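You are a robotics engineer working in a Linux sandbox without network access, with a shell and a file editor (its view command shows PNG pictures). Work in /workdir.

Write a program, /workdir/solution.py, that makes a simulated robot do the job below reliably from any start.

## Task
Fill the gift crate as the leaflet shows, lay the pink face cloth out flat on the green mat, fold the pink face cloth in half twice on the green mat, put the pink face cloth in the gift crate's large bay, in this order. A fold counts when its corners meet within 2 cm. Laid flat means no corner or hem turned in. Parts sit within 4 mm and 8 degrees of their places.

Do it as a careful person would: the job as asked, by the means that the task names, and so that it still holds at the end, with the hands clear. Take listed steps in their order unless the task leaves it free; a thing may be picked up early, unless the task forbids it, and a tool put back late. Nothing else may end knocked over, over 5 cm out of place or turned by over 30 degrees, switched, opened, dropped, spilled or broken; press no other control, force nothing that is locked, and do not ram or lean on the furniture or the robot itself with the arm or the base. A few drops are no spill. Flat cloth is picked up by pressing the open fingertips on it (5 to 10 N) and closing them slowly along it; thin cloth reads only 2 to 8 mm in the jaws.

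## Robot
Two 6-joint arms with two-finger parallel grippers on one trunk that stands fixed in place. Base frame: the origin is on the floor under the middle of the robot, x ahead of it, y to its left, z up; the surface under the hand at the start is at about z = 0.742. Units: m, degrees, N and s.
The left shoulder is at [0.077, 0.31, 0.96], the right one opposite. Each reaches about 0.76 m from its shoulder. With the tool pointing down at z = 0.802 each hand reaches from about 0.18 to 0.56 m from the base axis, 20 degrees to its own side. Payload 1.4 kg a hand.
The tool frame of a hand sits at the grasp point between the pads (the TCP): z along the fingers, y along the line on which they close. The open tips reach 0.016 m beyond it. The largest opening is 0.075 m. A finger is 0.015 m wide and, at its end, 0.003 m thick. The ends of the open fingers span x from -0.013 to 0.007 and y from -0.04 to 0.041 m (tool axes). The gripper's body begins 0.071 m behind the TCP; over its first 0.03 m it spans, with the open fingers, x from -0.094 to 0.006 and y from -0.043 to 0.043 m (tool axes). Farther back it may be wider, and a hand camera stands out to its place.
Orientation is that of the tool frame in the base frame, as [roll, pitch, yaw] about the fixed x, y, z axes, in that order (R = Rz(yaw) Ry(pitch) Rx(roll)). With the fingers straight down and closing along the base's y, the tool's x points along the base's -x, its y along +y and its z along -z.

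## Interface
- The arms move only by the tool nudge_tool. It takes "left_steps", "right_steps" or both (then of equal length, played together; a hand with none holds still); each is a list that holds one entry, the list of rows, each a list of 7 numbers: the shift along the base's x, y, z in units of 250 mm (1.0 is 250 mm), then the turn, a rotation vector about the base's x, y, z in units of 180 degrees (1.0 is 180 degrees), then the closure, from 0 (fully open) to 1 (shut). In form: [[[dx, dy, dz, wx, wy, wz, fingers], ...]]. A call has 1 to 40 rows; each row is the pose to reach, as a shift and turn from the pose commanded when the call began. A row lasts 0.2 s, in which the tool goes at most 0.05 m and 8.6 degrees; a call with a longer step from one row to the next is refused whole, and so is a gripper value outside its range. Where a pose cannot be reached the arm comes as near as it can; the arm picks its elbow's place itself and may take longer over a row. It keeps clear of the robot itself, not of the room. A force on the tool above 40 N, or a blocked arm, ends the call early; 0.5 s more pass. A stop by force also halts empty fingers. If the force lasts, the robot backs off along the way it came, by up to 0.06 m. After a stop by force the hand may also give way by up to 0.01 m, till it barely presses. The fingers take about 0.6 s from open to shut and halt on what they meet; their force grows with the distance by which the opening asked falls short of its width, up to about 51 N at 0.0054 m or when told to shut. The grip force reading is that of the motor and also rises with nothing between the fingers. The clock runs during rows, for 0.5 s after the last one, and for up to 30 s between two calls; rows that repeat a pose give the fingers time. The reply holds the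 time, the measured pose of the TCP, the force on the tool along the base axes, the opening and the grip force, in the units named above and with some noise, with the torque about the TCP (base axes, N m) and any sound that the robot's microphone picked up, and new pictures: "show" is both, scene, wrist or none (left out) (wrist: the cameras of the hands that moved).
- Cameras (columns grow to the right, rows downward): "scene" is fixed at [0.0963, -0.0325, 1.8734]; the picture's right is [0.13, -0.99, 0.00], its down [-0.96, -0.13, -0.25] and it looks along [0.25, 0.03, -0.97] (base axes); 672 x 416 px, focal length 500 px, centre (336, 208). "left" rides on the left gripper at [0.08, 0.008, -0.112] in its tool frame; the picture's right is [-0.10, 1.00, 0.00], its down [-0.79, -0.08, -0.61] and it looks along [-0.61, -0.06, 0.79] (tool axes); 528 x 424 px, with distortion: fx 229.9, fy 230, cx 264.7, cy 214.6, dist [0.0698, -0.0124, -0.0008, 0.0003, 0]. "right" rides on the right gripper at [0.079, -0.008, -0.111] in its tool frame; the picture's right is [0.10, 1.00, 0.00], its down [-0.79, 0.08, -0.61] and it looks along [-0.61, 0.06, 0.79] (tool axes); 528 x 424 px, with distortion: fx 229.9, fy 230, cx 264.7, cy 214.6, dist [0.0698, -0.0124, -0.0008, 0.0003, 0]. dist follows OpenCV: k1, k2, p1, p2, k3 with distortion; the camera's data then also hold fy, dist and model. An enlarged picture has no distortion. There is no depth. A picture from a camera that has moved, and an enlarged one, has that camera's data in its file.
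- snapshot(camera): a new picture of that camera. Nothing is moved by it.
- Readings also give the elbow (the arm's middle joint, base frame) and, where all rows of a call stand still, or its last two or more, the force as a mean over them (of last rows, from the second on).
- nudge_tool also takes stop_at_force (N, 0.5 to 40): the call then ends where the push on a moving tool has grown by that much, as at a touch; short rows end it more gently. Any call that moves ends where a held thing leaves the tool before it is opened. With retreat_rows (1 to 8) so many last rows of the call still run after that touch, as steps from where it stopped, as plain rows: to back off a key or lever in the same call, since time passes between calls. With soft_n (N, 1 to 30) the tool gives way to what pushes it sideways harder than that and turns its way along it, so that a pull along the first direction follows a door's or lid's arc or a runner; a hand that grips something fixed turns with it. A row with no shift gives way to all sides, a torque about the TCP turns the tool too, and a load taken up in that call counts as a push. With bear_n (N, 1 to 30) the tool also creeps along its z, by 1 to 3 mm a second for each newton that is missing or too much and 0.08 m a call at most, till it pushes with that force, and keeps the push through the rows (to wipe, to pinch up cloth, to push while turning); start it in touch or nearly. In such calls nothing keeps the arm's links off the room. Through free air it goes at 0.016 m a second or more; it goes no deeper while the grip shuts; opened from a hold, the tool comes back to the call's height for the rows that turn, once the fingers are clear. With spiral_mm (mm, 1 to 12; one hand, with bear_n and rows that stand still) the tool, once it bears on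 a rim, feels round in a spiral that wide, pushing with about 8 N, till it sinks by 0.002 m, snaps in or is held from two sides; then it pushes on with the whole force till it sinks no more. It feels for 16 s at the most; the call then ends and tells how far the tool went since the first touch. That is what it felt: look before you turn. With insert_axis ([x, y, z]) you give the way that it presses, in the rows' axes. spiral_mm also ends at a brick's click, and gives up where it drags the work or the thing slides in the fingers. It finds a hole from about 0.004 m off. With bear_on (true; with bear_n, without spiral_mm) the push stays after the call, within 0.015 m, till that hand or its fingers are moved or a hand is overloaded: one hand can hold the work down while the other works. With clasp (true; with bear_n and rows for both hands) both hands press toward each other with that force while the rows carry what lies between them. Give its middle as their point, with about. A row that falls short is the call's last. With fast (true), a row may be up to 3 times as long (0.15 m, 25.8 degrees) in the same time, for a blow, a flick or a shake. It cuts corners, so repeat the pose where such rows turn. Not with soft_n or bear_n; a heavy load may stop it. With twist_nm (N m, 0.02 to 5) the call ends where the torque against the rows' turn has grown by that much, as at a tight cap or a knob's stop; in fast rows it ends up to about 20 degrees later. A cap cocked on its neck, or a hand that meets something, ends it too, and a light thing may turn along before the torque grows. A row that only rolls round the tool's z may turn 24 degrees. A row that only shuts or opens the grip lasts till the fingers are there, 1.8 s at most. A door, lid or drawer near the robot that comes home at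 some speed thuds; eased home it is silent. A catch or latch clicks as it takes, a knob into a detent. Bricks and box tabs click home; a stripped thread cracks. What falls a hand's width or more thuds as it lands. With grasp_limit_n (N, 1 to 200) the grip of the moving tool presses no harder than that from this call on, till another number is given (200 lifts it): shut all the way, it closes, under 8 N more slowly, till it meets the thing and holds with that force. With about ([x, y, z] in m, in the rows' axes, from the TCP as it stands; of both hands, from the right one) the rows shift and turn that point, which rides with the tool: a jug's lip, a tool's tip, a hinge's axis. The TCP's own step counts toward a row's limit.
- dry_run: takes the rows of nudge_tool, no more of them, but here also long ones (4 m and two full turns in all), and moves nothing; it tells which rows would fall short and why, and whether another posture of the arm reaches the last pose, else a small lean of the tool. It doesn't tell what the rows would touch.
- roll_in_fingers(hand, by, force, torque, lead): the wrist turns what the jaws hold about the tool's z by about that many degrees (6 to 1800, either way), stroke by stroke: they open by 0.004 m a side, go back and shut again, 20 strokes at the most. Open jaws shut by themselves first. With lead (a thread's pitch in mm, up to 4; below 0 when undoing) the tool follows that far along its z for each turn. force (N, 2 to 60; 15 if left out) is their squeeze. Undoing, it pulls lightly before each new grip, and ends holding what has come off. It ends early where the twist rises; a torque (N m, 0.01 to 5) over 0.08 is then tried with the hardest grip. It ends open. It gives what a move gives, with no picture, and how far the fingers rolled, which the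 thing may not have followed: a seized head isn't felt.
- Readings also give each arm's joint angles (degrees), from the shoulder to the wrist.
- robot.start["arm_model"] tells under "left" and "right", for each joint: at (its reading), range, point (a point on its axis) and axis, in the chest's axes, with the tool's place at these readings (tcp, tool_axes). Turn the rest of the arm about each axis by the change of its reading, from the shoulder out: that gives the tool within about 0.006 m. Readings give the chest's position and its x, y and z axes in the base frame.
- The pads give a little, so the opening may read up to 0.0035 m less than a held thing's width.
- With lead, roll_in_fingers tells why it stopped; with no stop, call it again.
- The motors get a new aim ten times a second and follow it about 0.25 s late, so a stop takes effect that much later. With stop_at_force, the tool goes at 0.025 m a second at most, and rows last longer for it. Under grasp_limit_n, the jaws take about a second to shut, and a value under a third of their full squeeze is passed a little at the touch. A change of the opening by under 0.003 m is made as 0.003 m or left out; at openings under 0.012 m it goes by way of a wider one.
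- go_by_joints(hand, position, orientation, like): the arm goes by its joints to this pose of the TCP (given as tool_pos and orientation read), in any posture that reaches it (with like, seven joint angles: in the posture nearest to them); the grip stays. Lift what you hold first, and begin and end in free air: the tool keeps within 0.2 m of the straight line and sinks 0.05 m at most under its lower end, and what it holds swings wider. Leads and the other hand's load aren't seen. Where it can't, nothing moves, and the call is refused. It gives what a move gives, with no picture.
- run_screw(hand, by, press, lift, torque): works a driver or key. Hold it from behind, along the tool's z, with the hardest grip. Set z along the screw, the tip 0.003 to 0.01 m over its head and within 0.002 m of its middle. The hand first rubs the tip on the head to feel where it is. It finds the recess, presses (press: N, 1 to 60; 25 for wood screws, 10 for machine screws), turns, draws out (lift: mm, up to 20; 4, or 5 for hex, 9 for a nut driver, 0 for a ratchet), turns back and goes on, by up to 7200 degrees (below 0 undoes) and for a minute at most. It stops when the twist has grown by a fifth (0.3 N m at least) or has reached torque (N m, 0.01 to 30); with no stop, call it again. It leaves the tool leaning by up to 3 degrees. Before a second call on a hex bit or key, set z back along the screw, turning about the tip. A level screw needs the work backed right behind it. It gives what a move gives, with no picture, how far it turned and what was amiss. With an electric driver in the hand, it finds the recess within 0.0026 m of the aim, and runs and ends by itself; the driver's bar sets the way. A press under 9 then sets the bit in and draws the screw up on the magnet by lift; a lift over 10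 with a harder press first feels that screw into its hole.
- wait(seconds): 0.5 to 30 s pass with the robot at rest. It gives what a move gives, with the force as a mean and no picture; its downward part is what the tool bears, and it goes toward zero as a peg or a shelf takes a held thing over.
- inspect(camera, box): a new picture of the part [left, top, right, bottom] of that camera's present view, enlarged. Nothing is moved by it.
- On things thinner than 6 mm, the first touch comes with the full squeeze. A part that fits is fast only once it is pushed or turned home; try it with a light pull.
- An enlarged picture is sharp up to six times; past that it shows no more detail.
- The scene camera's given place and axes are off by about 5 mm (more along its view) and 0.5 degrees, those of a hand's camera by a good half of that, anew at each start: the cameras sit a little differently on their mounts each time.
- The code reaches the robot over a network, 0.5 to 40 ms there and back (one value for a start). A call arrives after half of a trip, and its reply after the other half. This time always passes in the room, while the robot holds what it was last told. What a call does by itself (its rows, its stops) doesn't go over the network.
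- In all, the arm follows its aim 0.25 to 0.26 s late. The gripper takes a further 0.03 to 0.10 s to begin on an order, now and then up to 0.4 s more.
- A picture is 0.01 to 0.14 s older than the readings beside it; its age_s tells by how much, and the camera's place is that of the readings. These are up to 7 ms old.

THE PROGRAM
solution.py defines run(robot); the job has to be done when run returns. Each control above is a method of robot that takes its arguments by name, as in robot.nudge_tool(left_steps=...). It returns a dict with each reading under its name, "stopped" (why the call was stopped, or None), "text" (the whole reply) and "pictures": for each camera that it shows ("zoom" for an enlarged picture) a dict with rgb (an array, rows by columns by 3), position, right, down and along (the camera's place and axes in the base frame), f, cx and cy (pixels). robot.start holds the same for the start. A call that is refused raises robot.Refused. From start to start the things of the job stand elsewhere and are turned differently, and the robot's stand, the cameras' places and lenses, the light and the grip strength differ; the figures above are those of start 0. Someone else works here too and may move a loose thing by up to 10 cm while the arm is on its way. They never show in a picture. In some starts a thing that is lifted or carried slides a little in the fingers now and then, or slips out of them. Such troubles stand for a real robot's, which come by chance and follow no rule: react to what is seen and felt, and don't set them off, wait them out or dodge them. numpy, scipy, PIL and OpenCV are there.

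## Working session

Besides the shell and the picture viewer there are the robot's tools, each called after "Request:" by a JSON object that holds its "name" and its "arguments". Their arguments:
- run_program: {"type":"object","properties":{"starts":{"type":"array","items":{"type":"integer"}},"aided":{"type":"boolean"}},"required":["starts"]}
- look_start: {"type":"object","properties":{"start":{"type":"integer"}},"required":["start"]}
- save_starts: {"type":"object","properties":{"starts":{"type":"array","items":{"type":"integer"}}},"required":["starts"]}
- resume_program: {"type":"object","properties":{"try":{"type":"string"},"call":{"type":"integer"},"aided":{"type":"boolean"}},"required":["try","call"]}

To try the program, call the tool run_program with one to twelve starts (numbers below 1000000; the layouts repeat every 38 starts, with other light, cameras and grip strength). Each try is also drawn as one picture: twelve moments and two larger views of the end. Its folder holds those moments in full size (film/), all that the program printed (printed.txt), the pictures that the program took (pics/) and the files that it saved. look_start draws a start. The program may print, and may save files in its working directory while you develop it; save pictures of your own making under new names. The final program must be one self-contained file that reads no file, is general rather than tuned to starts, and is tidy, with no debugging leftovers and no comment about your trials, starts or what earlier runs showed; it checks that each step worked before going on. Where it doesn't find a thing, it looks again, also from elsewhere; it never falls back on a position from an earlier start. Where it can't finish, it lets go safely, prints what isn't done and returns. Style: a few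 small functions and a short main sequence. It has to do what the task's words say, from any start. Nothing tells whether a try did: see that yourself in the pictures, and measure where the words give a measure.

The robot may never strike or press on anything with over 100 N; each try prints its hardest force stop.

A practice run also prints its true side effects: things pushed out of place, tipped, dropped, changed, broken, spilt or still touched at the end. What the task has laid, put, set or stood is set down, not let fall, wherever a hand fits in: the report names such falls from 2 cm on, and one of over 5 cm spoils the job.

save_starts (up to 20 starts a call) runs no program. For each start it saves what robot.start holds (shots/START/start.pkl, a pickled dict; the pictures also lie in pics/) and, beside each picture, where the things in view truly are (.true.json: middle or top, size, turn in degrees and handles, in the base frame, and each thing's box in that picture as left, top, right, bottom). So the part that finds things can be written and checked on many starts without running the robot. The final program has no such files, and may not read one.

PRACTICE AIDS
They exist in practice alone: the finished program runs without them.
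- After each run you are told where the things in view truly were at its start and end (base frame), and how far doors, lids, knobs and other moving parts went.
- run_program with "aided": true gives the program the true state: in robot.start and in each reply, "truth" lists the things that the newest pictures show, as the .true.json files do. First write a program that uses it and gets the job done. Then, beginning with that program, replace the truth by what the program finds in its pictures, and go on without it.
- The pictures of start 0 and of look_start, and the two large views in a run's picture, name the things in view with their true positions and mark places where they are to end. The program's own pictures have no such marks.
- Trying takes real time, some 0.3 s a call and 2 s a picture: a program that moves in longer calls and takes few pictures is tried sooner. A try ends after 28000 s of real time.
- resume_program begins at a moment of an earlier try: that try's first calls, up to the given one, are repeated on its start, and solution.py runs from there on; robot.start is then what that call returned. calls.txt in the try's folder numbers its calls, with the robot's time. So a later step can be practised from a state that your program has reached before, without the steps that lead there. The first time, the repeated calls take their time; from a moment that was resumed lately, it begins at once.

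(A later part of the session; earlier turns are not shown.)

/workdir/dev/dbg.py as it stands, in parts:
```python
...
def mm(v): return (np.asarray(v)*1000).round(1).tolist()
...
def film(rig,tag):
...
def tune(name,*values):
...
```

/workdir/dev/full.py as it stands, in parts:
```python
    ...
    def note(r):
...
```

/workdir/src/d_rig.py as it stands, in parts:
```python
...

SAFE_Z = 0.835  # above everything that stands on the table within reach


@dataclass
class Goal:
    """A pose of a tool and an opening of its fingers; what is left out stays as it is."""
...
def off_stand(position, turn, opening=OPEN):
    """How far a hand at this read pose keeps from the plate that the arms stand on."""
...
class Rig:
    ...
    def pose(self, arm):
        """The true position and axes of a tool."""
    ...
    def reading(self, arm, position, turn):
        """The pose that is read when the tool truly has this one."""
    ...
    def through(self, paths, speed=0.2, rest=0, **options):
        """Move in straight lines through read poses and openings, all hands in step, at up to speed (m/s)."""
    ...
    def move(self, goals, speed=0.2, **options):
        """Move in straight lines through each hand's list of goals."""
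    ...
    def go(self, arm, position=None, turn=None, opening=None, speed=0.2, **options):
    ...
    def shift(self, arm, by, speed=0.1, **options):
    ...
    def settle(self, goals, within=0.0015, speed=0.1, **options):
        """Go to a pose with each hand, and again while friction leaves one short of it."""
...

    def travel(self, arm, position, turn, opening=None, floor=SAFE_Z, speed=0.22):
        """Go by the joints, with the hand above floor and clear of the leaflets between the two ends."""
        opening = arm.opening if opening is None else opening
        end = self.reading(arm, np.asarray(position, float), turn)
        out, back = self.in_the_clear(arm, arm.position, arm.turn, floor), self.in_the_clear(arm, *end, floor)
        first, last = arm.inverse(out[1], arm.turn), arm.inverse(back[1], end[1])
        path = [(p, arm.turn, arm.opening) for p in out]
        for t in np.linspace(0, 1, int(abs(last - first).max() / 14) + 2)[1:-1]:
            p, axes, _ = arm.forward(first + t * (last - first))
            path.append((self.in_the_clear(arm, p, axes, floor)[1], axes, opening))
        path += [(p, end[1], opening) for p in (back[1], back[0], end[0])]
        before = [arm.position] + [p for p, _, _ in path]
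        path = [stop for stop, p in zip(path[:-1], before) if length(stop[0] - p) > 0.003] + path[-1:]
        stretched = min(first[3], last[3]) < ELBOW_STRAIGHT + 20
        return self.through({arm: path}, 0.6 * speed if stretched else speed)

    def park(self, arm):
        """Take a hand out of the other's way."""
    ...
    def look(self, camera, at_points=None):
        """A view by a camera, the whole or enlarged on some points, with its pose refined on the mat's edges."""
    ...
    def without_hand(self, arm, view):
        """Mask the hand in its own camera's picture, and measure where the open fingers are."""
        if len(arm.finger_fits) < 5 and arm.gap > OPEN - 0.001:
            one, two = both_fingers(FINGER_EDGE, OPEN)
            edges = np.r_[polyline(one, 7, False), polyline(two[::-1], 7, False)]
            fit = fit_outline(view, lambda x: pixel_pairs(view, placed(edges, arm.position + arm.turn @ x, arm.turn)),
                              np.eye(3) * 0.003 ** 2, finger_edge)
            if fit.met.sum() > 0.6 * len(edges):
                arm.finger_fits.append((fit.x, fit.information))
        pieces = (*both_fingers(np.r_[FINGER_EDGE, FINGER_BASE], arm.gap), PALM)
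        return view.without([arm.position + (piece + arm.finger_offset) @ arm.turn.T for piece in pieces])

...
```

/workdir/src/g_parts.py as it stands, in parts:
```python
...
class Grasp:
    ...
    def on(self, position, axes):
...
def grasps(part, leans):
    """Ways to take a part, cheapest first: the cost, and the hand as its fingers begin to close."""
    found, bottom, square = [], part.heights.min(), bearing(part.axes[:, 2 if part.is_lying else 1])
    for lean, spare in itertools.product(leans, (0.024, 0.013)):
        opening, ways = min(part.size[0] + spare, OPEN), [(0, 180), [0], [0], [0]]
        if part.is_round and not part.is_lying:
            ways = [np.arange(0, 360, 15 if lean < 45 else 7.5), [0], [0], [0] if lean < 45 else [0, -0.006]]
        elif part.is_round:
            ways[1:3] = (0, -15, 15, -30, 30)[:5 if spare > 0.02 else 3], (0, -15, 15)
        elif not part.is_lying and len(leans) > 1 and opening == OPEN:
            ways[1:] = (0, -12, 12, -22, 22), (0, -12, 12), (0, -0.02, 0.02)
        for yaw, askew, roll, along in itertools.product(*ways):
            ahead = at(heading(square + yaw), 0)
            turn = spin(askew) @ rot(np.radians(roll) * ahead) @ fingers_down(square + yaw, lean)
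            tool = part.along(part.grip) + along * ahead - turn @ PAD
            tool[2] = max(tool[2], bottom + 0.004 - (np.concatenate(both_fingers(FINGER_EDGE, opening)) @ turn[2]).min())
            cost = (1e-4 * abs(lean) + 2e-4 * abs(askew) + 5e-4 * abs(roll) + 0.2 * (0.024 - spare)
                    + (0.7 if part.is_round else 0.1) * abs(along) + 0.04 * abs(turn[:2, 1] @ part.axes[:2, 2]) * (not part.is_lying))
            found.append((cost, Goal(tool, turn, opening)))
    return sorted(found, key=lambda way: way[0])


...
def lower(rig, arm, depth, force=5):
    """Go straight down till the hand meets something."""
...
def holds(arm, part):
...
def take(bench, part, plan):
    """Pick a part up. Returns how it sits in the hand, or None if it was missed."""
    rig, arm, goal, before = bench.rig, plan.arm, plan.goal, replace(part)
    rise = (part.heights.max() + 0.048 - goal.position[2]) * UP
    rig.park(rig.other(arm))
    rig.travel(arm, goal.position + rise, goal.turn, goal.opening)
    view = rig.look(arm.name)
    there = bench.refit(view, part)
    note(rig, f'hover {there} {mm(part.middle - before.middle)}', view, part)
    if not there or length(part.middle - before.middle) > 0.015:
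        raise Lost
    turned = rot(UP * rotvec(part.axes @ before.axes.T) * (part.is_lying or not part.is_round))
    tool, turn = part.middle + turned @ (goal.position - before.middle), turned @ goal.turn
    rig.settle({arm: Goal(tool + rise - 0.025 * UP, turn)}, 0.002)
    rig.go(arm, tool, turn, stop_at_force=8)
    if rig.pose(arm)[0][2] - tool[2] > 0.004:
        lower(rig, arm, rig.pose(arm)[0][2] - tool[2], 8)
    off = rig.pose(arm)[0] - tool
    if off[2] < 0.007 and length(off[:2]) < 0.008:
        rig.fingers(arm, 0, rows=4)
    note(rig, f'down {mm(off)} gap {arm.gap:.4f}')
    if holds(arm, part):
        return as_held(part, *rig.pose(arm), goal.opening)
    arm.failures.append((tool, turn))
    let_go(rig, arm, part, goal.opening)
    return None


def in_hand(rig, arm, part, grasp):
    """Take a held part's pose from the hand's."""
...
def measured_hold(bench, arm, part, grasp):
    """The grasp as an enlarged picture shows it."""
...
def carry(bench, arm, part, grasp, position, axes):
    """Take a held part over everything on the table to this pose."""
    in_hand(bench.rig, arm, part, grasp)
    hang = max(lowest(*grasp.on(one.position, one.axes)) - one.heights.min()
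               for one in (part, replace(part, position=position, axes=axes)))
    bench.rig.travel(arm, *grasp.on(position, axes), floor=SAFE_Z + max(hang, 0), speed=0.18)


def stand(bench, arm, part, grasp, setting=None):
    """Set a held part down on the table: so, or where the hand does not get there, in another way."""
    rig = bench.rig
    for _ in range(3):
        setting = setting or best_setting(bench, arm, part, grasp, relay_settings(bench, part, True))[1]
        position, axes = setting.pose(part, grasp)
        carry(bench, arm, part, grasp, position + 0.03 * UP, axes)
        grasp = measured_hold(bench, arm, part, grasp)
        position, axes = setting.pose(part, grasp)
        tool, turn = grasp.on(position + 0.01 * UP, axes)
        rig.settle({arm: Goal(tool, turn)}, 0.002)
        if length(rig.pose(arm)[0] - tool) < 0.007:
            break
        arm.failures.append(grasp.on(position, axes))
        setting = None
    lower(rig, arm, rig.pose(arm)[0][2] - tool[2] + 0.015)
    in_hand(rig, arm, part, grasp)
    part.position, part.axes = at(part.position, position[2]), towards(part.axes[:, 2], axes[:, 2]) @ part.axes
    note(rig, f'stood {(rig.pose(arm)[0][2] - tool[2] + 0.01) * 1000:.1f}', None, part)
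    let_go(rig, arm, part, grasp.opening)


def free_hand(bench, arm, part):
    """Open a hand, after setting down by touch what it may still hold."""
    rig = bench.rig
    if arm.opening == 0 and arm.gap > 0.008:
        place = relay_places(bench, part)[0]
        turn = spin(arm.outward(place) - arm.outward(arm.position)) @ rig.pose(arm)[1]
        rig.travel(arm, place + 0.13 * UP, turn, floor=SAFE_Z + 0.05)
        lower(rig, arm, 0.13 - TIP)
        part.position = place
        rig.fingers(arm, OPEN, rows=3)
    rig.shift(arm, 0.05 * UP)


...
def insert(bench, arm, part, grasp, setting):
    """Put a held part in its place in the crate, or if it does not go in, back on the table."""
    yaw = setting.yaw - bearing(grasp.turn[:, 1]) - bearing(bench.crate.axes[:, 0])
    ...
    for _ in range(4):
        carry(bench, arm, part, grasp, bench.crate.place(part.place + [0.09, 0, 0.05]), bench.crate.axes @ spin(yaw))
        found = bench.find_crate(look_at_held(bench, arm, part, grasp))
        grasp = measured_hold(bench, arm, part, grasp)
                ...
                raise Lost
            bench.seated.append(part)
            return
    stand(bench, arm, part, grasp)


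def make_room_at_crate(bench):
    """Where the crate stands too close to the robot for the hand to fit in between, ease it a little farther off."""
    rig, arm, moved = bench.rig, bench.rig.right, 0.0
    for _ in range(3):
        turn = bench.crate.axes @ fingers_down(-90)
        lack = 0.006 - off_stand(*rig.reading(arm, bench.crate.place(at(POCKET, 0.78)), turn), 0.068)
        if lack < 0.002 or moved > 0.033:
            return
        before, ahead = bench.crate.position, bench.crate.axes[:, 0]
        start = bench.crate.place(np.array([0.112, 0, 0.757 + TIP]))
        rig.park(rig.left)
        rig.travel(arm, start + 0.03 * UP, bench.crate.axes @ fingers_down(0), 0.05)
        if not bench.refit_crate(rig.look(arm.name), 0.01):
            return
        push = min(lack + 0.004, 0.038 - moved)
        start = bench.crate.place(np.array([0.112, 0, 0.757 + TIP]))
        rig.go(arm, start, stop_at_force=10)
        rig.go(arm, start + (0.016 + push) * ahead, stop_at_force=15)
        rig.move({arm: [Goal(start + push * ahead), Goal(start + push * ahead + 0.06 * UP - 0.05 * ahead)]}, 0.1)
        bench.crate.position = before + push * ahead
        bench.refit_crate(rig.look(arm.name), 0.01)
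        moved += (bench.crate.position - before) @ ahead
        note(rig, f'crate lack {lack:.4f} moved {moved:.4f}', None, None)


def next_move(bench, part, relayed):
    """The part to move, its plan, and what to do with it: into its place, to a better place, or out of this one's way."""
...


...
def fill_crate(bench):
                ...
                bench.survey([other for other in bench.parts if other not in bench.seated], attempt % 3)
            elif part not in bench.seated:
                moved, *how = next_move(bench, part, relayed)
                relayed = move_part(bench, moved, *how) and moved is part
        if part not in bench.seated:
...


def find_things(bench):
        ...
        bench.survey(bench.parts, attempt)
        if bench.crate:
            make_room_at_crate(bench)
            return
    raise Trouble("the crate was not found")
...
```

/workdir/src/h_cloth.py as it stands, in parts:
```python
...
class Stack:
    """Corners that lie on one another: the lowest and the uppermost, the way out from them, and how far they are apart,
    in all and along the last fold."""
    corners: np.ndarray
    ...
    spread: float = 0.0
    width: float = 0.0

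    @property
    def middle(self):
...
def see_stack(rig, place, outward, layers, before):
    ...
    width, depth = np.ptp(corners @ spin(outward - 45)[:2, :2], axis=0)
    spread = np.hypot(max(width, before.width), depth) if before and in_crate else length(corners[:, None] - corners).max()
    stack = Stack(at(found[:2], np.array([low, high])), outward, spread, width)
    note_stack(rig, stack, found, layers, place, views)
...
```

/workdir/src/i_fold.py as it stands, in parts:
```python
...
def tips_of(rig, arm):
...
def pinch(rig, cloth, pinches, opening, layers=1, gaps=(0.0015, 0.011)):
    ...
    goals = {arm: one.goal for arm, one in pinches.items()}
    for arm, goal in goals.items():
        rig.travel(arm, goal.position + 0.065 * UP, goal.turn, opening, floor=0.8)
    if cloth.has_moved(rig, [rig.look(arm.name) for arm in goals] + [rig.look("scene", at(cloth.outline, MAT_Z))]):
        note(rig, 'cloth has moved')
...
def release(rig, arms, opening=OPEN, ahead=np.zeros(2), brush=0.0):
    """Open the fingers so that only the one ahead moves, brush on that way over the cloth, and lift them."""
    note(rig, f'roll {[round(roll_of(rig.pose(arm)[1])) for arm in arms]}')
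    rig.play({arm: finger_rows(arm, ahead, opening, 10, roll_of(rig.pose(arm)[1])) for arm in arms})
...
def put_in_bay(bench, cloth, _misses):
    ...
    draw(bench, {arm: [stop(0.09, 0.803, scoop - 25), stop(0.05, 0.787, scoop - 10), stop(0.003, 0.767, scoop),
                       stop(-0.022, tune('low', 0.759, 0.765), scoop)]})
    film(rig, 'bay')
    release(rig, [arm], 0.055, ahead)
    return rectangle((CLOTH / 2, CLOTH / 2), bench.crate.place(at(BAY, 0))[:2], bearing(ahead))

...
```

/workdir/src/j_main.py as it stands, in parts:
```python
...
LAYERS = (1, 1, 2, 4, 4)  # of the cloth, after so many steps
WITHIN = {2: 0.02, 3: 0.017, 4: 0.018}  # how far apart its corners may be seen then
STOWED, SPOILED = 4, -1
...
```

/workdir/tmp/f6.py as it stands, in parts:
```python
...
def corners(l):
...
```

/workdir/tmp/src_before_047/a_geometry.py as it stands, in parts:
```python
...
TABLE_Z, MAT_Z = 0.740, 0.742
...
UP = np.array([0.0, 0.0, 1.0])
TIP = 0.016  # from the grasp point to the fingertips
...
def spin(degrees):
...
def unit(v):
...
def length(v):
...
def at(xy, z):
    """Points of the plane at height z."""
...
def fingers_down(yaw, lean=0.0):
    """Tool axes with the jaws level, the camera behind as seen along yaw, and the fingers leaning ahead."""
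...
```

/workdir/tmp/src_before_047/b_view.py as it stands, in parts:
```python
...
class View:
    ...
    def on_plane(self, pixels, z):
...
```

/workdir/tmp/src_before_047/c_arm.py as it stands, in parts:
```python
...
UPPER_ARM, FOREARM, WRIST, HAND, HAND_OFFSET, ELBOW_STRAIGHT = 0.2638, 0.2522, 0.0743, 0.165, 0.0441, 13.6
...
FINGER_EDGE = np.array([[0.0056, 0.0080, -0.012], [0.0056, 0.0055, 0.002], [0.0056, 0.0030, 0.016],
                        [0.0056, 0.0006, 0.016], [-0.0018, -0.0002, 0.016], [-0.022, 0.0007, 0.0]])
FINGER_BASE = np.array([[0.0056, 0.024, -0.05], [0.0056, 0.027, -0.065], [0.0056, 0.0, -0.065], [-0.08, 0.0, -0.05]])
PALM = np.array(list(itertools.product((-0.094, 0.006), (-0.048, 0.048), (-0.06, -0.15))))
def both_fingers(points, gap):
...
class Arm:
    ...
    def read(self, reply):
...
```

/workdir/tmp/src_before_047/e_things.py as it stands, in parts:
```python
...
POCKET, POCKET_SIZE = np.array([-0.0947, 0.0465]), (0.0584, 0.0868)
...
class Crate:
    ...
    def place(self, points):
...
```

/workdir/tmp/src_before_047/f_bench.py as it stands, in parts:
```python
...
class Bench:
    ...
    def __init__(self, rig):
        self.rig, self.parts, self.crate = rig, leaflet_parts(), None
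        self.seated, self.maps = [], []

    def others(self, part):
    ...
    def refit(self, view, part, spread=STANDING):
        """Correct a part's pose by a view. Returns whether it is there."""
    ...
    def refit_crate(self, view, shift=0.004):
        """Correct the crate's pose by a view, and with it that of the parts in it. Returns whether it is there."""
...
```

```bash
cd /workdir && cp -r src tmp/src_before_049 && python3 - <<'E'
import re
def sub(f,a,b,n=1):
    s=open(f).read(); assert s.count(a)==n,(f,a,s.count(a)); open(f,'w').write(s.replace(a,b))
# travel: route + retry
sub('src/d_rig.py','''    def travel(self, arm, position, turn, opening=None, floor=SAFE_Z, speed=0.22):
        """Go by the joints, with the hand above floor and clear of the leaflets between the two ends."""
        opening = arm.opening if opening is None else opening
        end = self.reading(arm, np.asarray(position, float), turn)
''','''    def route(self, arm, end, opening, floor):
        """A path by the joints to a read pose, above floor and clear of the leaflets, and whether it is at full stretch."""
''')
sub('src/d_rig.py','''        stretched = min(first[3], last[3]) < ELBOW_STRAIGHT + 20
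        return self.through({arm: path}, 0.6 * speed if stretched else speed)
''','''        return path, min(first[3], last[3]) < ELBOW_STRAIGHT + 20

    def travel(self, arm, position, turn, opening=None, floor=SAFE_Z, speed=0.22):
        """Go to a pose. A hand that is held up steps toward free air and tries again. Returns whether it got there."""
        opening, end = arm.opening if opening is None else opening, self.reading(arm, np.asarray(position, float), turn)
        for attempt in range(3):
            if attempt:
                self.shift(arm, 0.035 * unit(arm.base + [0.3, 0, -0.02] - arm.position))
            path, stretched = self.route(arm, end, opening, floor)
            stopped = self.through({arm: path}, 0.6 * speed if stretched or attempt else speed)
            if not stopped or "left the tool" in stopped:
                break
        return not stopped
''')
# stand mask
sub('src/d_rig.py','''        """Mask the hand in its own camera's picture, and measure where the open fingers are."""''',
 '''        """Mask the hand and the robot's stand in the hand's own picture, and measure where the open fingers are."""''')
sub('src/d_rig.py','''        pieces = (*both_fingers(np.r_[FINGER_EDGE, FINGER_BASE], arm.gap), PALM)
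''','''        if view.position[2] > STAND_Z:
            x, y, _ = view.on_plane(np.indices(view.hidden.T.shape).T, STAND_Z).transpose(2, 0, 1)
            view = replace(view, hidden=np.uint8((x < 0.168) & (abs(y) < 0.42)))
        pieces = (*both_fingers(np.r_[FINGER_EDGE, FINGER_BASE], arm.gap), PALM)
''')
sub('src/d_rig.py','''SAFE_Z = 0.835  # above everything that stands on the table within reach
''','''SAFE_Z = 0.835  # above everything that stands on the table within reach
STAND_Z = 0.87  # the top of the plate that the arms stand on
''')
sub('src/d_rig.py','''            yield


''','''            yield

''')
# parts
sub('src/g_parts.py','''    rig.travel(arm, goal.position + rise, goal.turn, goal.opening)
    view = rig.look(arm.name)
    there = bench.refit(view, part)
    note(rig, f'hover {there} {mm(part.middle - before.middle)}', view, part)
    if not there or length(part.middle - before.middle) > 0.015:
        raise Lost
''','''    if not rig.travel(arm, goal.position + rise, goal.turn, goal.opening):
        arm.failures.append((goal.position, goal.turn))
        return None
    view = rig.look(arm.name)
    if not bench.refit(view, part) or length(part.middle - before.middle) > 0.015:
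        raise Lost
    note(rig, f'hover {mm(part.middle - before.middle)}', view, part)
''')
sub('src/g_parts.py','''    """Take a held part over everything on the table to this pose."""''','''    """Take a held part over everything on the table to this pose. Returns whether it got there."""''')
sub('src/g_parts.py','''    bench.rig.travel(arm, *grasp.on(position, axes), floor=SAFE_Z + max(hang, 0), speed=0.18)
''','''    arrived = bench.rig.travel(arm, *grasp.on(position, axes), floor=SAFE_Z + max(hang, 0), speed=0.18)
    in_hand(bench.rig, arm, part, grasp)
    if not holds(arm, part):
        raise Lost
    return arrived
''')
sub('src/g_parts.py','''        carry(bench, arm, part, grasp, position + 0.03 * UP, axes)
        grasp = measured_hold(bench, arm, part, grasp)
        position, axes = setting.pose(part, grasp)
        tool, turn = grasp.on(position + 0.01 * UP, axes)
        rig.settle({arm: Goal(tool, turn)}, 0.002)
        if length(rig.pose(arm)[0] - tool) < 0.007:
            break
        arm.failures.append(grasp.on(position, axes))
        setting = None
    lower(''','''        if carry(bench, arm, part, grasp, position + 0.03 * UP, axes):
            grasp = measured_hold(bench, arm, part, grasp)
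            position, axes = setting.pose(part, grasp)
            tool, turn = grasp.on(position + 0.01 * UP, axes)
            rig.settle({arm: Goal(tool, turn)}, 0.002)
            if length(rig.pose(arm)[0] - tool) < 0.007:
                break
        arm.failures.append(grasp.on(position, axes))
        setting = None
    else:
        raise Lost
    lower(''')
sub('src/g_parts.py','''        lower(rig, arm, 0.13 - TIP)
        part.position = place
''','''        lower(rig, arm, rig.pose(arm)[0][2] - TIP - TABLE_Z)
        part.position = rig.pose(arm)[0]
''')
sub('src/g_parts.py','''        carry(bench, arm, part, grasp, bench.crate.place(part.place + [0.09, 0, 0.05]), bench.crate.axes @ spin(yaw))
        found =''','''        if not carry(bench, arm, part, grasp, bench.crate.place(part.place + [0.09, 0, 0.05]), bench.crate.axes @ spin(yaw)):
            break
        found =''')
sub('src/g_parts.py','''            bench.seated.append(part)
            return
    stand(''','''            bench.seated.append(part)
            return
    arm.failures.append(grasp.on(bench.crate.place(part.place), bench.crate.axes @ spin(yaw)))
    stand(''')
a=open('src/g_parts.py').read(); i=a.index('def make_room_at_crate'); j=a.index('def next_move')
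open('src/g_parts.py','w').write(a[:i]+'''def make_room_at_crate(bench):
    """Where the crate stands too close to the robot for the hand to fit in between, ease it a little farther off."""
    rig, arm, moved, behind_wall = bench.rig, bench.rig.right, 0.0, np.array([0.111, 0, 0.757 + TIP])
    for _ in range(3):
        over_pocket = rig.reading(arm, bench.crate.place(at(POCKET, 0.78)), bench.crate.axes @ fingers_down(-90))
        push = min(0.024 - off_stand(*over_pocket, 0.068), 0.032 - moved)
        if push < 0.008:
            return
        rig.park(rig.left)
        if not (rig.travel(arm, bench.crate.place(behind_wall + 0.03 * UP), bench.crate.axes @ fingers_down(0, 12), 0.05)
                and bench.refit_crate(rig.look(arm.name), 0.01)):
            return
        before, ahead, start = bench.crate.position, bench.crate.axes[:, 0], bench.crate.place(behind_wall)
        rig.go(arm, start, stop_at_force=10)
        rig.go(arm, start + (0.012 + push) * ahead, stop_at_force=15)
        rig.move({arm: [Goal(start + push * ahead), Goal(start + push * ahead + 0.06 * UP - 0.05 * ahead)]}, 0.1)
        bench.crate.position = before + push * ahead
        bench.refit_crate(rig.look(arm.name), 0.01)
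        moved += (bench.crate.position - before) @ ahead
        note(rig, f'crate push {push:.4f} moved {moved:.4f}', None, None)


'''+a[j:])
# cloth
sub('src/i_fold.py','''    for arm, goal in goals.items():
        rig.travel(arm, goal.position + 0.065 * UP, goal.turn, opening, floor=0.8)
''','''    if not all(rig.travel(arm, goal.position + 0.065 * UP, goal.turn, opening, floor=0.8) for arm, goal in goals.items()):
        return None
''')
sub('src/i_fold.py','''    note(rig, f'roll {[round''','''    for arm in arms:
        if tips_of(rig, arm)[2] > 0.79:
            lower(rig, arm, tips_of(rig, arm)[2] - 0.775)
    note(rig, f'roll {[round''')
sub('src/i_fold.py',"tune('low', 0.759, 0.765)","0.765")
sub('src/i_fold.py','''    film(rig, 'bay')
''','''    film(rig, 'bay')
    cloth.stacks[0].slip = 15 * max(0.0099 - arm.gap, 0)  # the grip thins where the lowest sheet slips out of it
''')
sub('src/h_cloth.py','''    """Corners that lie on one another: the lowest and the uppermost, the way out from them, and how far they are apart,
    in all and along the last fold."""''','''    """Corners that lie on one another: the lowest and the uppermost, the way out from them, how far they are apart,
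    in all and along the last fold, and how far the lowest may have slipped since."""''')
sub('src/h_cloth.py','''    width: float = 0.0
''','''    width: float = 0.0
    slip: float = 0.0
''')
sub('src/h_cloth.py','''    spread = np.hypot(max(width, before.width), depth) if before and in_crate else length(corners[:, None] - corners).max()
''','''    spread = length(corners[:, None] - corners).max()
    if before and in_crate:
        spread = np.hypot(max(width, before.width), depth + before.slip)
''')
sub('src/j_main.py','3: 0.017, 4: 0.018','3: 0.018, 4: 0.0185')
E
grep -n "travel(" src/*.py | cut -c1-170; cat dev/full.py; grep -n "no_arm" src/*.py; ./mk.sh dbg full
```

```text
src/d_rig.py:176:    def travel(self, arm, position, turn, opening=None, floor=SAFE_Z, speed=0.22):
src/d_rig.py:192:            self.travel(arm, position, turn, OPEN, floor=0.9)
src/d_rig.py:308:            rig.travel(arm, arm.base + [0.22, arm.side * (0.2 - 0.3 * attempt), 0.03],
src/d_rig.py:347:            rig.travel(arm, position, turn)
src/g_parts.py:197:    if not rig.travel(arm, goal.position + rise, goal.turn, goal.opening):
src/g_parts.py:261:    arrived = bench.rig.travel(arm, *grasp.on(position, axes), floor=SAFE_Z + max(hang, 0), speed=0.18)
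src/g_parts.py:298:        rig.travel(arm, place + 0.13 * UP, turn, floor=SAFE_Z + 0.05)
src/g_parts.py:365:        if not (rig.travel(arm, bench.crate.place(behind_wall + 0.03 * UP), bench.crate.axes @ fingers_down(0, 12), 0.05)
src/i_fold.py:73:    if not all(rig.travel(arm, goal.position + 0.065 * UP, goal.turn, opening, floor=0.8) for arm, goal in goals.items()):
_run=run; CAP=1750
@guarded
def run(robot):
    spy=Spy(robot); _note=spy.note
    def note(r):
        _note(r)
        if spy.clock>CAP: raise TimeoutError('clock')
    spy.note=note
    _run(spy); print('clock',round(spy.clock))
src/h_cloth.py:11:    no_arm = view.hidden.any()
src/h_cloth.py:12:    beside = np.maximum(is_table(tints) * no_arm, is_wood(tints)) * (rig.off_mat(points) > -0.01)
built
```

```bash
cd /workdir && python3 - <<'E'
def sub(f,a,b,n=1):
    s=open(f).read(); assert s.count(a)==n,(f,a,s.count(a)); open(f,'w').write(s.replace(a,b))
sub('src/g_parts.py','''    arm.failures.append(grasp.on(bench.crate.place(part.place), bench.crate.axes @ spin(yaw)))
''','''    if part.is_round:
        arm.failures.append(grasp.on(bench.crate.place(part.place), bench.crate.axes @ spin(yaw)))
''')
sub('src/g_parts.py','''    rig, arm, moved, behind_wall = bench.rig, bench.rig.right, 0.0, np.array''','''    rig, arm, behind_wall = bench.rig, bench.rig.right, np.array''')
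sub('src/g_parts.py','0.032 - moved)','0.032 - bench.eased)')
sub('src/g_parts.py','''        moved += (bench.crate.position - before) @ ahead
        note(rig, f'crate push {push:.4f} moved {moved:.4f}', None, None)''','''        bench.eased += max((bench.crate.position - before) @ ahead, 0.005)
        note(rig, f'crate push {push:.4f} moved {bench.eased:.4f}', None, None)''')
sub('src/g_parts.py','''            elif part not in bench.seated:
                moved,''','''            elif part not in bench.seated:
                make_room_at_crate(bench)
                moved,''')
sub('src/g_parts.py','''        if bench.crate:
            make_room_at_crate(bench)
''','''        if bench.crate:
''')
sub('src/f_bench.py','''        self.seated, self.maps = [], []
''','''        self.seated, self.maps, self.eased = [], [], 0.0
''')
sub('dev/full.py','CAP=1750','CAP=3000')
E
./mk.sh dbg full
```

```text
built
```

Request:
{"name": "run_program", "arguments": {"starts": [65,73,36,37,42,45,47,52,54,56,58,51], "aided": true}}

```text
start 65: the program ran to its end; ended at 779 s after 483 calls; force stops 0; side effects: none; picture: runs/049_start65/film.png
truly, at the start (base frame, m): soap dish middle [0.494, 0.304, 0.751], turned -80.0 degrees; round soap middle [0.356, 0.231, 0.752], turned -76.0 degrees; bath oil vial middle [0.426, 0.264, 0.776], turned -132.0 degrees; salt jar middle [0.225, 0.239, 0.773], turned -41.0 degrees; pink face cloth middle [0.313, -0.004, 0.764], its own corners [[0.333, 0.067, 0.746], [0.261, 0.009, 0.745], [0.324, -0.141, 0.745], [0.392, 0.061, 0.748]], 34% lying open; gift crate's large bay top [0.352, -0.35, 0.745], turned 90.0 degrees; pink cap middle [0.294, 0.359, 0.753], turned -90.0 degrees; yellow cap middle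 [0.253, 0.359, 0.753], turned -90.0 degrees; display sign middle [0.408, 0.4, 0.78], turned -90.0 degrees; green cap middle [0.294, 0.4, 0.753], turned -90.0 degrees; sign rest middle [0.408, 0.4, 0.749], turned -90.0 degrees; cap tray middle [0.253, 0.4, 0.744], turned -90.0 degrees; pink cap middle [0.294, 0.441, 0.753], turned -90.0 degrees; gift crate middle [0.308, -0.35, 0.756], turned -90.0 degrees; gift leaflet middle [0.656, -0.013, 0.873], turned -84.0 degrees; lip balm display middle [0.363, 0.6, 0.782], turned -90.0 degrees
truly, at the end (base frame, m): soap dish middle [0.239, -0.303, 0.769], turned 90.0 degrees; round soap middle [0.241, -0.303, 0.793], turned -14.0 degrees; bath oil vial middle [0.239, -0.37, 0.794], turned 64.0 degrees; salt jar middle [0.24, -0.417, 0.791], turned 81.0 degrees; pink face cloth middle [0.379, -0.36, 0.758], its own corners [[0.309, -0.409, 0.766], [0.311, -0.415, 0.748], [0.314, -0.424, 0.752], [0.316, -0.424, 0.762]], 26% lying open; green mat top [0.333, -0.025, 0.742], turned 90.0 degrees; gift crate's large bay top [0.379, -0.35, 0.745], turned 90.0 degrees; lavender soap middle [0.268, -0.545, 0.752], turned -86.0 degrees; pink cap middle [0.294, 0.441, 0.753], turned -90.0 degrees; lip balm display middle [0.363, 0.6, 0.782], turned -90.0 degrees; brown soap box left front ear middle [0.221, -0.659, 0.741], turned to 0.0 degrees (shut 90.0, open 0.0); green cap middle [0.294, 0.4, 0.753], turned -90.0 degrees; cap tray middle [0.253, 0.4, 0.744], turned -90.0 degrees; charcoal soap middle [0.378, -0.55, 0.752], turned -95.0 degrees; brown soap box left side middle [0.316, -0.659, 0.741], turned to 0.0 degrees (shut 90.0, open 0.0); gift crate middle [0.335, -0.351, 0.756], turned -90.0 degrees
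truly, parts that move: brown soap box left side turns from 90 (shut) to 0 (open) degrees: 0 at the start, 0 to 0 on the way, 0 at the end; brown soap box left back ear turns from 90 (shut) to 0 (open) degrees: 0 at the start, 0 to 0 on the way, 0 at the end; brown soap box left lid wing turns from 90 (shut) to 0 (open) degrees: 0 at the start, 0 to 0 on the way, 0 at the end; brown soap box left front ear turns from 90 (shut) to 0 (open) degrees: 0 at the start, 0 to 0 on the way, 0 at the end; brown soap box back wall turns from 90 (shut) to 0 (open) degrees: -0 at the start, -0 to -0 on the way, -0 at the end; brown soap box inner wall turns from 90 (shut) to 0 (open) degrees: 0 at the start, 0 to 0 on the way, 0 at the end; brown soap box front wall turns from 90 (shut) to 0 (open) degrees: -0 at the start, -0 to -0 on the way, -0 at the end; brown soap box wall top turns from 90 (shut) to 0 (open) degrees: 0 at the start, 0 to 0 on the way, 0 at the end
clock 779

start 73: the program ran to its end; ended at 850 s after 509 calls; force stops 0; side effects: none; picture: runs/049_start73/film.png
truly, at the start (base frame, m): soap dish middle [0.218, 0.165, 0.753], turned 101.0 degrees; round soap middle [0.328, 0.178, 0.752], turned -138.0 degrees; bath oil vial middle [0.238, 0.246, 0.776], turned -34.0 degrees; salt jar middle [0.619, 0.105, 0.773], turned 94.0 degrees; pink face cloth middle [0.334, -0.07, 0.763], its own corners [[0.318, 0.0, 0.745], [0.282, -0.097, 0.745], [0.399, -0.192, 0.745], [0.375, 0.025, 0.747]], 34% lying open; green mat top [0.333, -0.075, 0.742], turned 90.0 degrees; gift crate's large bay top [0.352, -0.4, 0.745], turned 90.0 degrees; pink cap middle [0.294, 0.309, 0.753], turned -90.0 degrees; yellow cap middle [0.253,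 0.309, 0.753], turned -90.0 degrees; gift crate middle [0.308, -0.4, 0.756], turned -90.0 degrees; green cap middle [0.212, 0.309, 0.753], turned -90.0 degrees; display sign middle [0.408, 0.35, 0.78], turned -90.0 degrees; green cap middle [0.294, 0.35, 0.753], turned -90.0 degrees; yellow cap middle [0.253, 0.35, 0.753], turned -90.0 degrees; sign rest middle [0.408, 0.35, 0.749], turned -90.0 degrees; cap tray middle [0.253, 0.35, 0.744], turned -90.0 degrees
truly, at the end (base frame, m): soap dish middle [0.248, -0.356, 0.769], turned 91.0 degrees; round soap middle [0.246, -0.355, 0.793], turned 167.0 degrees; bath oil vial middle [0.247, -0.422, 0.794], turned 135.0 degrees; salt jar middle [0.247, -0.469, 0.791], turned 155.0 degrees; pink face cloth middle [0.386, -0.407, 0.757], its own corners [[0.327, -0.463, 0.766], [0.325, -0.469, 0.748], [0.327, -0.473, 0.753], [0.328, -0.479, 0.762]], 26% lying open; green mat top [0.333, -0.075, 0.742], turned 90.0 degrees; gift crate's large bay top [0.386, -0.402, 0.745], turned 91.0 degrees; lavender soap middle [0.268, -0.595, 0.752], turned -86.0 degrees; lip balm display middle [0.363, 0.55, 0.782], turned -90.0 degrees; green cap middle [0.253, 0.391, 0.753], turned -90.0 degrees; yellow cap middle [0.212, 0.391, 0.753], turned -90.0 degrees; pink cap middle [0.294, 0.391, 0.753], turned -90.0 degrees; mint lip balm middle [0.272, 0.704, 0.776], turned -40.0 degrees; charcoal soap middle [0.378, -0.6, 0.752], turned -95.0 degrees; rose lip balm middle [0.318, 0.704, 0.776], turned -40.0 degrees; gift crate middle [0.342, -0.402, 0.756], turned -89.0 degrees
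truly, parts that move: brown soap box left side turns from 90 (shut) to 0 (open) degrees: 0 at the start, 0 to 0 on the way, 0 at the end; brown soap box left front ear turns from 90 (shut) to 0 (open) degrees: 0 at the start, 0 to 0 on the way, 0 at the end; brown soap box left back ear turns from 90 (shut) to 0 (open) degrees: 0 at the start, 0 to 0 on the way, 0 at the end; brown soap box inner wall turns from 90 (shut) to 0 (open) degrees: 0 at the start, 0 to 0 on the way, 0 at the end; brown soap box left lid wing turns from 90 (shut) to 0 (open) degrees: 0 at the start, 0 to 0 on the way, 0 at the end; brown soap box front wall turns from 90 (shut) to 0 (open) degrees: -0 at the start, -0 to -0 on the way, -0 at the end; brown soap box back wall turns from 90 (shut) to 0 (open) degrees: -0 at the start, -0 to -0 on the way, -0 at the end; brown soap box wall top turns from 90 (shut) to 0 (open) degrees: 0 at the start, 0 to 0 on the way, 0 at the end
clock 850

start 36: the program ran to its end; ended at 745 s after 479 calls; force stops 0; side effects: none; picture: runs/049_start36/film.png
truly, at the start (base frame, m): soap dish middle [0.271, 0.207, 0.751], turned -171.0 degrees; round soap middle [0.371, 0.202, 0.752], turned 106.0 degrees; bath oil vial middle [0.473, 0.188, 0.776], turned -17.0 degrees; salt jar middle [0.587, 0.25, 0.773], turned 62.0 degrees; pink face cloth middle [0.417, -0.034, 0.763], its own corners [[0.42, 0.031, 0.745], [0.362, -0.041, 0.745], [0.446, -0.171, 0.745], [0.498, 0.042, 0.747]], 35% lying open; green mat top [0.383, -0.075, 0.742], turned 90.0 degrees; gift crate's large bay top [0.402, -0.4, 0.745], turned 90.0 degrees; yellow cap middle [0.262, 0.391, 0.753], turned -90.0 degrees; green cap middle [0.303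, 0.391, 0.753], turned -90.0 degrees; pink cap middle [0.262, 0.35, 0.753], turned -90.0 degrees; pink cap middle [0.344, 0.391, 0.753], turned -90.0 degrees; yellow cap middle [0.303, 0.35, 0.753], turned -90.0 degrees; green cap middle [0.344, 0.35, 0.753], turned -90.0 degrees; cap tray middle [0.303, 0.35, 0.744], turned -90.0 degrees; green cap middle [0.262, 0.309, 0.753], turned -90.0 degrees; yellow cap middle [0.303, 0.309, 0.753], turned -90.0 degrees
truly, at the end (base frame, m): soap dish middle [0.263, -0.352, 0.769], turned -90.0 degrees; round soap middle [0.263, -0.353, 0.793], turned -135.0 degrees; bath oil vial middle [0.261, -0.419, 0.794], turned 73.0 degrees; salt jar middle [0.261, -0.466, 0.791], turned -93.0 degrees; pink face cloth middle [0.398, -0.407, 0.757], its own corners [[0.331, -0.457, 0.764], [0.33, -0.469, 0.748], [0.338, -0.474, 0.753], [0.335, -0.472, 0.759]], 27% lying open; green mat top [0.383, -0.075, 0.742], turned 90.0 degrees; gift crate's large bay top [0.401, -0.4, 0.745], turned 90.0 degrees; lavender soap middle [0.318, -0.595, 0.752], turned -86.0 degrees; yellow cap middle [0.262, 0.391, 0.753], turned -90.0 degrees; mint lip balm middle [0.322, 0.704, 0.776], turned -40.0 degrees; green cap middle [0.303, 0.391, 0.753], turned -90.0 degrees; gift crate middle [0.357, -0.4, 0.756], turned -90.0 degrees; lip balm display middle [0.413, 0.55, 0.782], turned -90.0 degrees; pink cap middle [0.344, 0.391, 0.753], turned -90.0 degrees; pink cap middle [0.262, 0.35, 0.753], turned -90.0 degrees; rose lip balm middle [0.368, 0.704, 0.776], turned -40.0 degrees
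truly, parts that move: brown soap box left side turns from 90 (shut) to 0 (open) degrees: 0 at the start, 0 to 0 on the way, 0 at the end; brown soap box left back ear turns from 90 (shut) to 0 (open) degrees: 0 at the start, 0 to 0 on the way, 0 at the end; brown soap box inner wall turns from 90 (shut) to 0 (open) degrees: 0 at the start, 0 to 0 on the way, 0 at the end; brown soap box wall top turns from 90 (shut) to 0 (open) degrees: 0 at the start, 0 to 0 on the way, 0 at the end; brown soap box front wall turns from 90 (shut) to 0 (open) degrees: -0 at the start, -0 to -0 on the way, -0 at the end; brown soap box left front ear turns from 90 (shut) to 0 (open) degrees: 0 at the start, 0 to 0 on the way, 0 at the end; brown soap box back wall turns from 90 (shut) to 0 (open) degrees: -0 at the start, -0 to -0 on the way, -0 at the end
clock 745

start 37: the program ran to its end; ended at 1075 s after 639 calls; force stops 0; side effects: none; picture: runs/049_start37/film.png
truly, at the start (base frame, m): soap dish middle [0.269, 0.194, 0.751], turned -157.0 degrees; round soap middle [0.434, 0.193, 0.752], turned -168.0 degrees; bath oil vial middle [0.549, 0.224, 0.776], turned -156.0 degrees; salt jar middle [0.648, 0.157, 0.773], turned 60.0 degrees; pink face cloth middle [0.374, -0.077, 0.764], its own corners [[0.393, -0.012, 0.747], [0.323, -0.074, 0.745], [0.396, -0.217, 0.745], [0.426, -0.009, 0.746]], 33% lying open; green mat top [0.383, -0.075, 0.742], turned 90.0 degrees; gift crate's large bay top [0.402, -0.4, 0.745], turned 90.0 degrees; yellow cap middle [0.262, 0.391, 0.753], turned -90.0 degrees; green cap middle [0.303, 0.391, 0.753], turned -90.0 degrees; pink cap middle [0.344, 0.391, 0.753], turned -90.0 degrees; pink cap middle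 [0.262, 0.35, 0.753], turned -90.0 degrees; yellow cap middle [0.303, 0.35, 0.753], turned -90.0 degrees; green cap middle [0.344, 0.35, 0.753], turned -90.0 degrees; cap tray middle [0.303, 0.35, 0.744], turned -90.0 degrees; green cap middle [0.262, 0.309, 0.753], turned -90.0 degrees; yellow cap middle [0.303, 0.309, 0.753], turned -90.0 degrees
truly, at the end (base frame, m): soap dish middle [0.263, -0.353, 0.769], turned -90.0 degrees; round soap middle [0.265, -0.352, 0.793], turned 14.0 degrees; bath oil vial middle [0.264, -0.419, 0.794], turned -34.0 degrees; salt jar middle [0.264, -0.466, 0.791], turned -132.0 degrees; pink face cloth middle [0.404, -0.4, 0.758], its own corners [[0.34, -0.46, 0.767], [0.345, -0.458, 0.748], [0.349, -0.467, 0.75], [0.344, -0.465, 0.763]], 25% lying open; green mat top [0.383, -0.075, 0.742], turned 90.0 degrees; gift crate's large bay top [0.403, -0.4, 0.745], turned 90.0 degrees; lavender soap middle [0.318, -0.595, 0.752], turned -86.0 degrees; yellow cap middle [0.262, 0.391, 0.753], turned -90.0 degrees; green cap middle [0.303, 0.391, 0.753], turned -90.0 degrees; mint lip balm middle [0.322, 0.704, 0.776], turned -40.0 degrees; lip balm display middle [0.413, 0.55, 0.782], turned -90.0 degrees; pink cap middle [0.344, 0.391, 0.753], turned -90.0 degrees; pink cap middle [0.262, 0.35, 0.753], turned -90.0 degrees; rose lip balm middle [0.368, 0.704, 0.776], turned -40.0 degrees; gift crate middle [0.359, -0.4, 0.756], turned -90.0 degrees
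truly, parts that move: brown soap box left front ear turns from 90 (shut) to 0 (open) degrees: 0 at the start, 0 to 0 on the way, 0 at the end; brown soap box left side turns from 90 (shut) to 0 (open) degrees: 0 at the start, 0 to 0 on the way, 0 at the end; brown soap box left back ear turns from 90 (shut) to 0 (open) degrees: 0 at the start, 0 to 0 on the way, 0 at the end; brown soap box inner wall turns from 90 (shut) to 0 (open) degrees: 0 at the start, 0 to 0 on the way, 0 at the end; brown soap box wall top turns from 90 (shut) to 0 (open) degrees: 0 at the start, 0 to 0 on the way, 0 at the end; brown soap box front wall turns from 90 (shut) to 0 (open) degrees: -0 at the start, -0 to -0 on the way, -0 at the end
clock 1075

start 42: the program ran to its end; ended at 733 s after 461 calls; force stops 0; side effects: none; picture: runs/049_start42/film.png
truly, at the start (base frame, m): soap dish middle [0.257, 0.253, 0.751], turned 109.0 degrees; round soap middle [0.393, 0.226, 0.752], turned -92.0 degrees; bath oil vial middle [0.593, 0.219, 0.776], turned 136.0 degrees; salt jar middle [0.742, 0.125, 0.773], turned 13.0 degrees; pink face cloth middle [0.388, -0.007, 0.763], its own corners [[0.368, 0.066, 0.751], [0.338, -0.034, 0.745], [0.452, -0.13, 0.745], [0.428, 0.087, 0.747]], 34% lying open; green mat top [0.383, -0.025, 0.742], turned 90.0 degrees; gift crate's large bay top [0.402, -0.35, 0.745], turned 90.0 degrees; pink cap middle [0.344, 0.359, 0.753], turned -90.0 degrees; yellow cap middle [0.303, 0.359, 0.753], turned -90.0 degrees; green cap middle [0.261, 0.359, 0.753], turned -90.0 degrees; green cap middle [0.344, 0.4, 0.753], turned -90.0 degrees; display sign middle [0.458, 0.4, 0.78], turned -90.0 degrees; yellow cap middle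 [0.303, 0.4, 0.753], turned -90.0 degrees; pink cap middle [0.261, 0.4, 0.753], turned -90.0 degrees; cap tray middle [0.303, 0.4, 0.744], turned -90.0 degrees; sign rest middle [0.458, 0.4, 0.749], turned -90.0 degrees
truly, at the end (base frame, m): soap dish middle [0.264, -0.305, 0.769], turned 90.0 degrees; round soap middle [0.265, -0.305, 0.793], turned -120.0 degrees; bath oil vial middle [0.263, -0.371, 0.794], turned -12.0 degrees; salt jar middle [0.263, -0.418, 0.791], turned 28.0 degrees; pink face cloth middle [0.405, -0.363, 0.757], its own corners [[0.345, -0.414, 0.767], [0.337, -0.42, 0.748], [0.338, -0.429, 0.751], [0.347, -0.429, 0.759]], 27% lying open; green mat top [0.383, -0.025, 0.742], turned 90.0 degrees; gift crate's large bay top [0.402, -0.351, 0.745], turned 90.0 degrees; yellow cap middle [0.261, 0.442, 0.753], turned -90.0 degrees; lavender soap middle [0.318, -0.545, 0.752], turned -86.0 degrees; green cap middle [0.303, 0.442, 0.753], turned -90.0 degrees; pink cap middle [0.344, 0.442, 0.753], turned -90.0 degrees; pink cap middle [0.261, 0.4, 0.753], turned -90.0 degrees; yellow cap middle [0.303, 0.4, 0.753], turned -90.0 degrees; brown soap box left front ear middle [0.272, -0.659, 0.741], turned to 0.0 degrees (shut 90.0, open 0.0); green cap middle [0.344, 0.4, 0.753], turned -90.0 degrees; cap tray middle [0.303, 0.4, 0.744], turned -90.0 degrees
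truly, parts that move: brown soap box left side turns from 90 (shut) to 0 (open) degrees: 0 at the start, 0 to 0 on the way, 0 at the end; brown soap box left back ear turns from 90 (shut) to 0 (open) degrees: 0 at the start, 0 to 0 on the way, 0 at the end; brown soap box left front ear turns from 90 (shut) to 0 (open) degrees: 0 at the start, 0 to 0 on the way, 0 at the end; brown soap box back wall turns from 90 (shut) to 0 (open) degrees: -0 at the start, -0 to -0 on the way, -0 at the end; brown soap box left lid wing turns from 90 (shut) to 0 (open) degrees: 0 at the start, 0 to 0 on the way, 0 at the end; brown soap box right side turns from 90 (shut) to 0 (open) degrees: 0 at the start, 0 to 0 on the way, 0 at the end; brown soap box wall top turns from 90 (shut) to 0 (open) degrees: 0 at the start, 0 to 0 on the way, 0 at the end; brown soap box front wall turns from 90 (shut) to 0 (open) degrees: -0 at the start, -0 to -0 on the way, -0 at the end
clock 732

start 45: the program ran to its end; ended at 895 s after 536 calls; force stops 0; side effects: none; picture: runs/049_start45/film.png
truly, at the start (base frame, m): soap dish middle [0.486, 0.24, 0.751], turned 21.0 degrees; round soap middle [0.37, 0.189, 0.753], turned -89.0 degrees; bath oil vial middle [0.363, 0.259, 0.776], turned -127.0 degrees; salt jar middle [0.586, 0.26, 0.773], turned 37.0 degrees; pink face cloth middle [0.386, 0.046, 0.763], its own corners [[0.395, 0.118, 0.748], [0.335, 0.05, 0.745], [0.409, -0.094, 0.745], [0.441, 0.118, 0.747]], 34% lying open; green mat top [0.383, -0.025, 0.742], turned 90.0 degrees; gift crate's large bay top [0.402, -0.35, 0.745], turned 90.0 degrees; pink cap middle [0.344, 0.359, 0.753], turned -90.0 degrees; yellow cap middle [0.303, 0.359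, 0.753], turned -90.0 degrees; green cap middle [0.262, 0.359, 0.753], turned -90.0 degrees; green cap middle [0.344, 0.4, 0.753], turned -90.0 degrees; display sign middle [0.458, 0.4, 0.78], turned -90.0 degrees; yellow cap middle [0.303, 0.4, 0.753], turned -90.0 degrees; pink cap middle [0.262, 0.4, 0.753], turned -90.0 degrees; cap tray middle [0.303, 0.4, 0.744], turned -90.0 degrees; sign rest middle [0.458, 0.4, 0.749], turned -90.0 degrees
truly, at the end (base frame, m): soap dish middle [0.264, -0.303, 0.769], turned 90.0 degrees; round soap middle [0.265, -0.303, 0.793], turned 103.0 degrees; bath oil vial middle [0.262, -0.369, 0.794], turned 144.0 degrees; salt jar middle [0.264, -0.416, 0.791], turned -85.0 degrees; pink face cloth middle [0.399, -0.351, 0.759], its own corners [[0.345, -0.413, 0.781], [0.358, -0.407, 0.748], [0.345, -0.422, 0.753], [0.343, -0.42, 0.764]], 25% lying open; green mat top [0.383, -0.025, 0.742], turned 90.0 degrees; gift crate's large bay top [0.402, -0.35, 0.745], turned 90.0 degrees; lavender soap middle [0.318, -0.545, 0.752], turned -86.0 degrees; yellow cap middle [0.262, 0.441, 0.753], turned -90.0 degrees; green cap middle [0.303, 0.441, 0.753], turned -90.0 degrees; pink cap middle [0.262, 0.4, 0.753], turned -90.0 degrees; pink cap middle [0.344, 0.441, 0.753], turned -90.0 degrees; brown soap box left front ear middle [0.271, -0.659, 0.741], turned to 0.0 degrees (shut 90.0, open 0.0); yellow cap middle [0.303, 0.4, 0.753], turned -90.0 degrees; cap tray middle [0.303, 0.4, 0.744], turned -90.0 degrees; lip balm display middle [0.413, 0.6, 0.782], turned -90.0 degrees
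truly, parts that move: brown soap box left front ear turns from 90 (shut) to 0 (open) degrees: 0 at the start, 0 to 0 on the way, 0 at the end; brown soap box inner wall turns from 90 (shut) to 0 (open) degrees: 0 at the start, 0 to 0 on the way, 0 at the end; brown soap box front wall turns from 90 (shut) to 0 (open) degrees: -0 at the start, -0 to -0 on the way, -0 at the end; brown soap box left lid wing turns from 90 (shut) to 0 (open) degrees: 0 at the start, 0 to 0 on the way, 0 at the end; brown soap box left side turns from 90 (shut) to 0 (open) degrees: 0 at the start, 0 to 0 on the way, 0 at the end; brown soap box left back ear turns from 90 (shut) to 0 (open) degrees: 0 at the start, 0 to 0 on the way, 0 at the end; brown soap box back wall turns from 90 (shut) to 0 (open) degrees: -0 at the start, -0 to -0 on the way, -0 at the end; brown soap box wall top turns from 90 (shut) to 0 (open) degrees: 0 at the start, 0 to 0 on the way, 0 at the end
clock 895

start 47: the program ran to its end; ended at 1233 s after 828 calls; force stops 0; side effects: none; picture: runs/049_start47/film.png
truly, at the start (base frame, m): soap dish middle [0.24, 0.314, 0.751], turned -13.0 degrees; round soap middle [0.482, 0.246, 0.753], turned 59.0 degrees; bath oil vial middle [0.689, 0.263, 0.776], turned -5.0 degrees; salt jar middle [0.618, 0.141, 0.773], turned 86.0 degrees; pink face cloth middle [0.418, -0.018, 0.762], its own corners [[0.422, 0.05, 0.745], [0.362, -0.03, 0.745], [0.447, -0.15, 0.745], [0.501, 0.052, 0.746]], 34% lying open; green mat top [0.383, 0.025, 0.742], turned 90.0 degrees; gift crate's large bay top [0.402, -0.3, 0.745], turned 90.0 degrees; gift crate middle [0.358, -0.3, 0.756], turned -90.0 degrees; pink cap middle [0.344, 0.409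, 0.753], turned -90.0 degrees; yellow cap middle [0.303, 0.409, 0.753], turned -90.0 degrees; green cap middle [0.344, 0.45, 0.753], turned -90.0 degrees; display sign middle [0.458, 0.45, 0.78], turned -90.0 degrees; yellow cap middle [0.303, 0.45, 0.753], turned -90.0 degrees; cap tray middle [0.303, 0.45, 0.744], turned -90.0 degrees; sign rest middle [0.458, 0.45, 0.749], turned -90.0 degrees; pink cap middle [0.344, 0.492, 0.753], turned -90.0 degrees
truly, at the end (base frame, m): soap dish middle [0.264, -0.254, 0.769], turned -90.0 degrees; round soap middle [0.265, -0.254, 0.793], turned -45.0 degrees; bath oil vial middle [0.263, -0.32, 0.794], turned 146.0 degrees; salt jar middle [0.262, -0.367, 0.791], turned 59.0 degrees; pink face cloth middle [0.404, -0.303, 0.757], its own corners [[0.35, -0.36, 0.774], [0.341, -0.365, 0.748], [0.348, -0.375, 0.752], [0.345, -0.373, 0.76]], 26% lying open; green mat top [0.383, 0.025, 0.742], turned 90.0 degrees; gift crate's large bay top [0.402, -0.3, 0.745], turned 90.0 degrees; yellow cap middle [0.261, 0.492, 0.753], turned -90.0 degrees; green cap middle [0.303, 0.492, 0.753], turned -90.0 degrees; pink cap middle [0.261, 0.45, 0.753], turned -90.0 degrees; yellow cap middle [0.303, 0.45, 0.753], turned -90.0 degrees; pink cap middle [0.344, 0.492, 0.753], turned -90.0 degrees; brown soap box left front ear middle [0.272, -0.609, 0.741], turned to 0.0 degrees (shut 90.0, open 0.0); green cap middle [0.344, 0.45, 0.753], turned -90.0 degrees; green cap middle [0.261, 0.409, 0.753], turned -90.0 degrees; cap tray middle [0.303, 0.45, 0.744], turned -90.0 degrees
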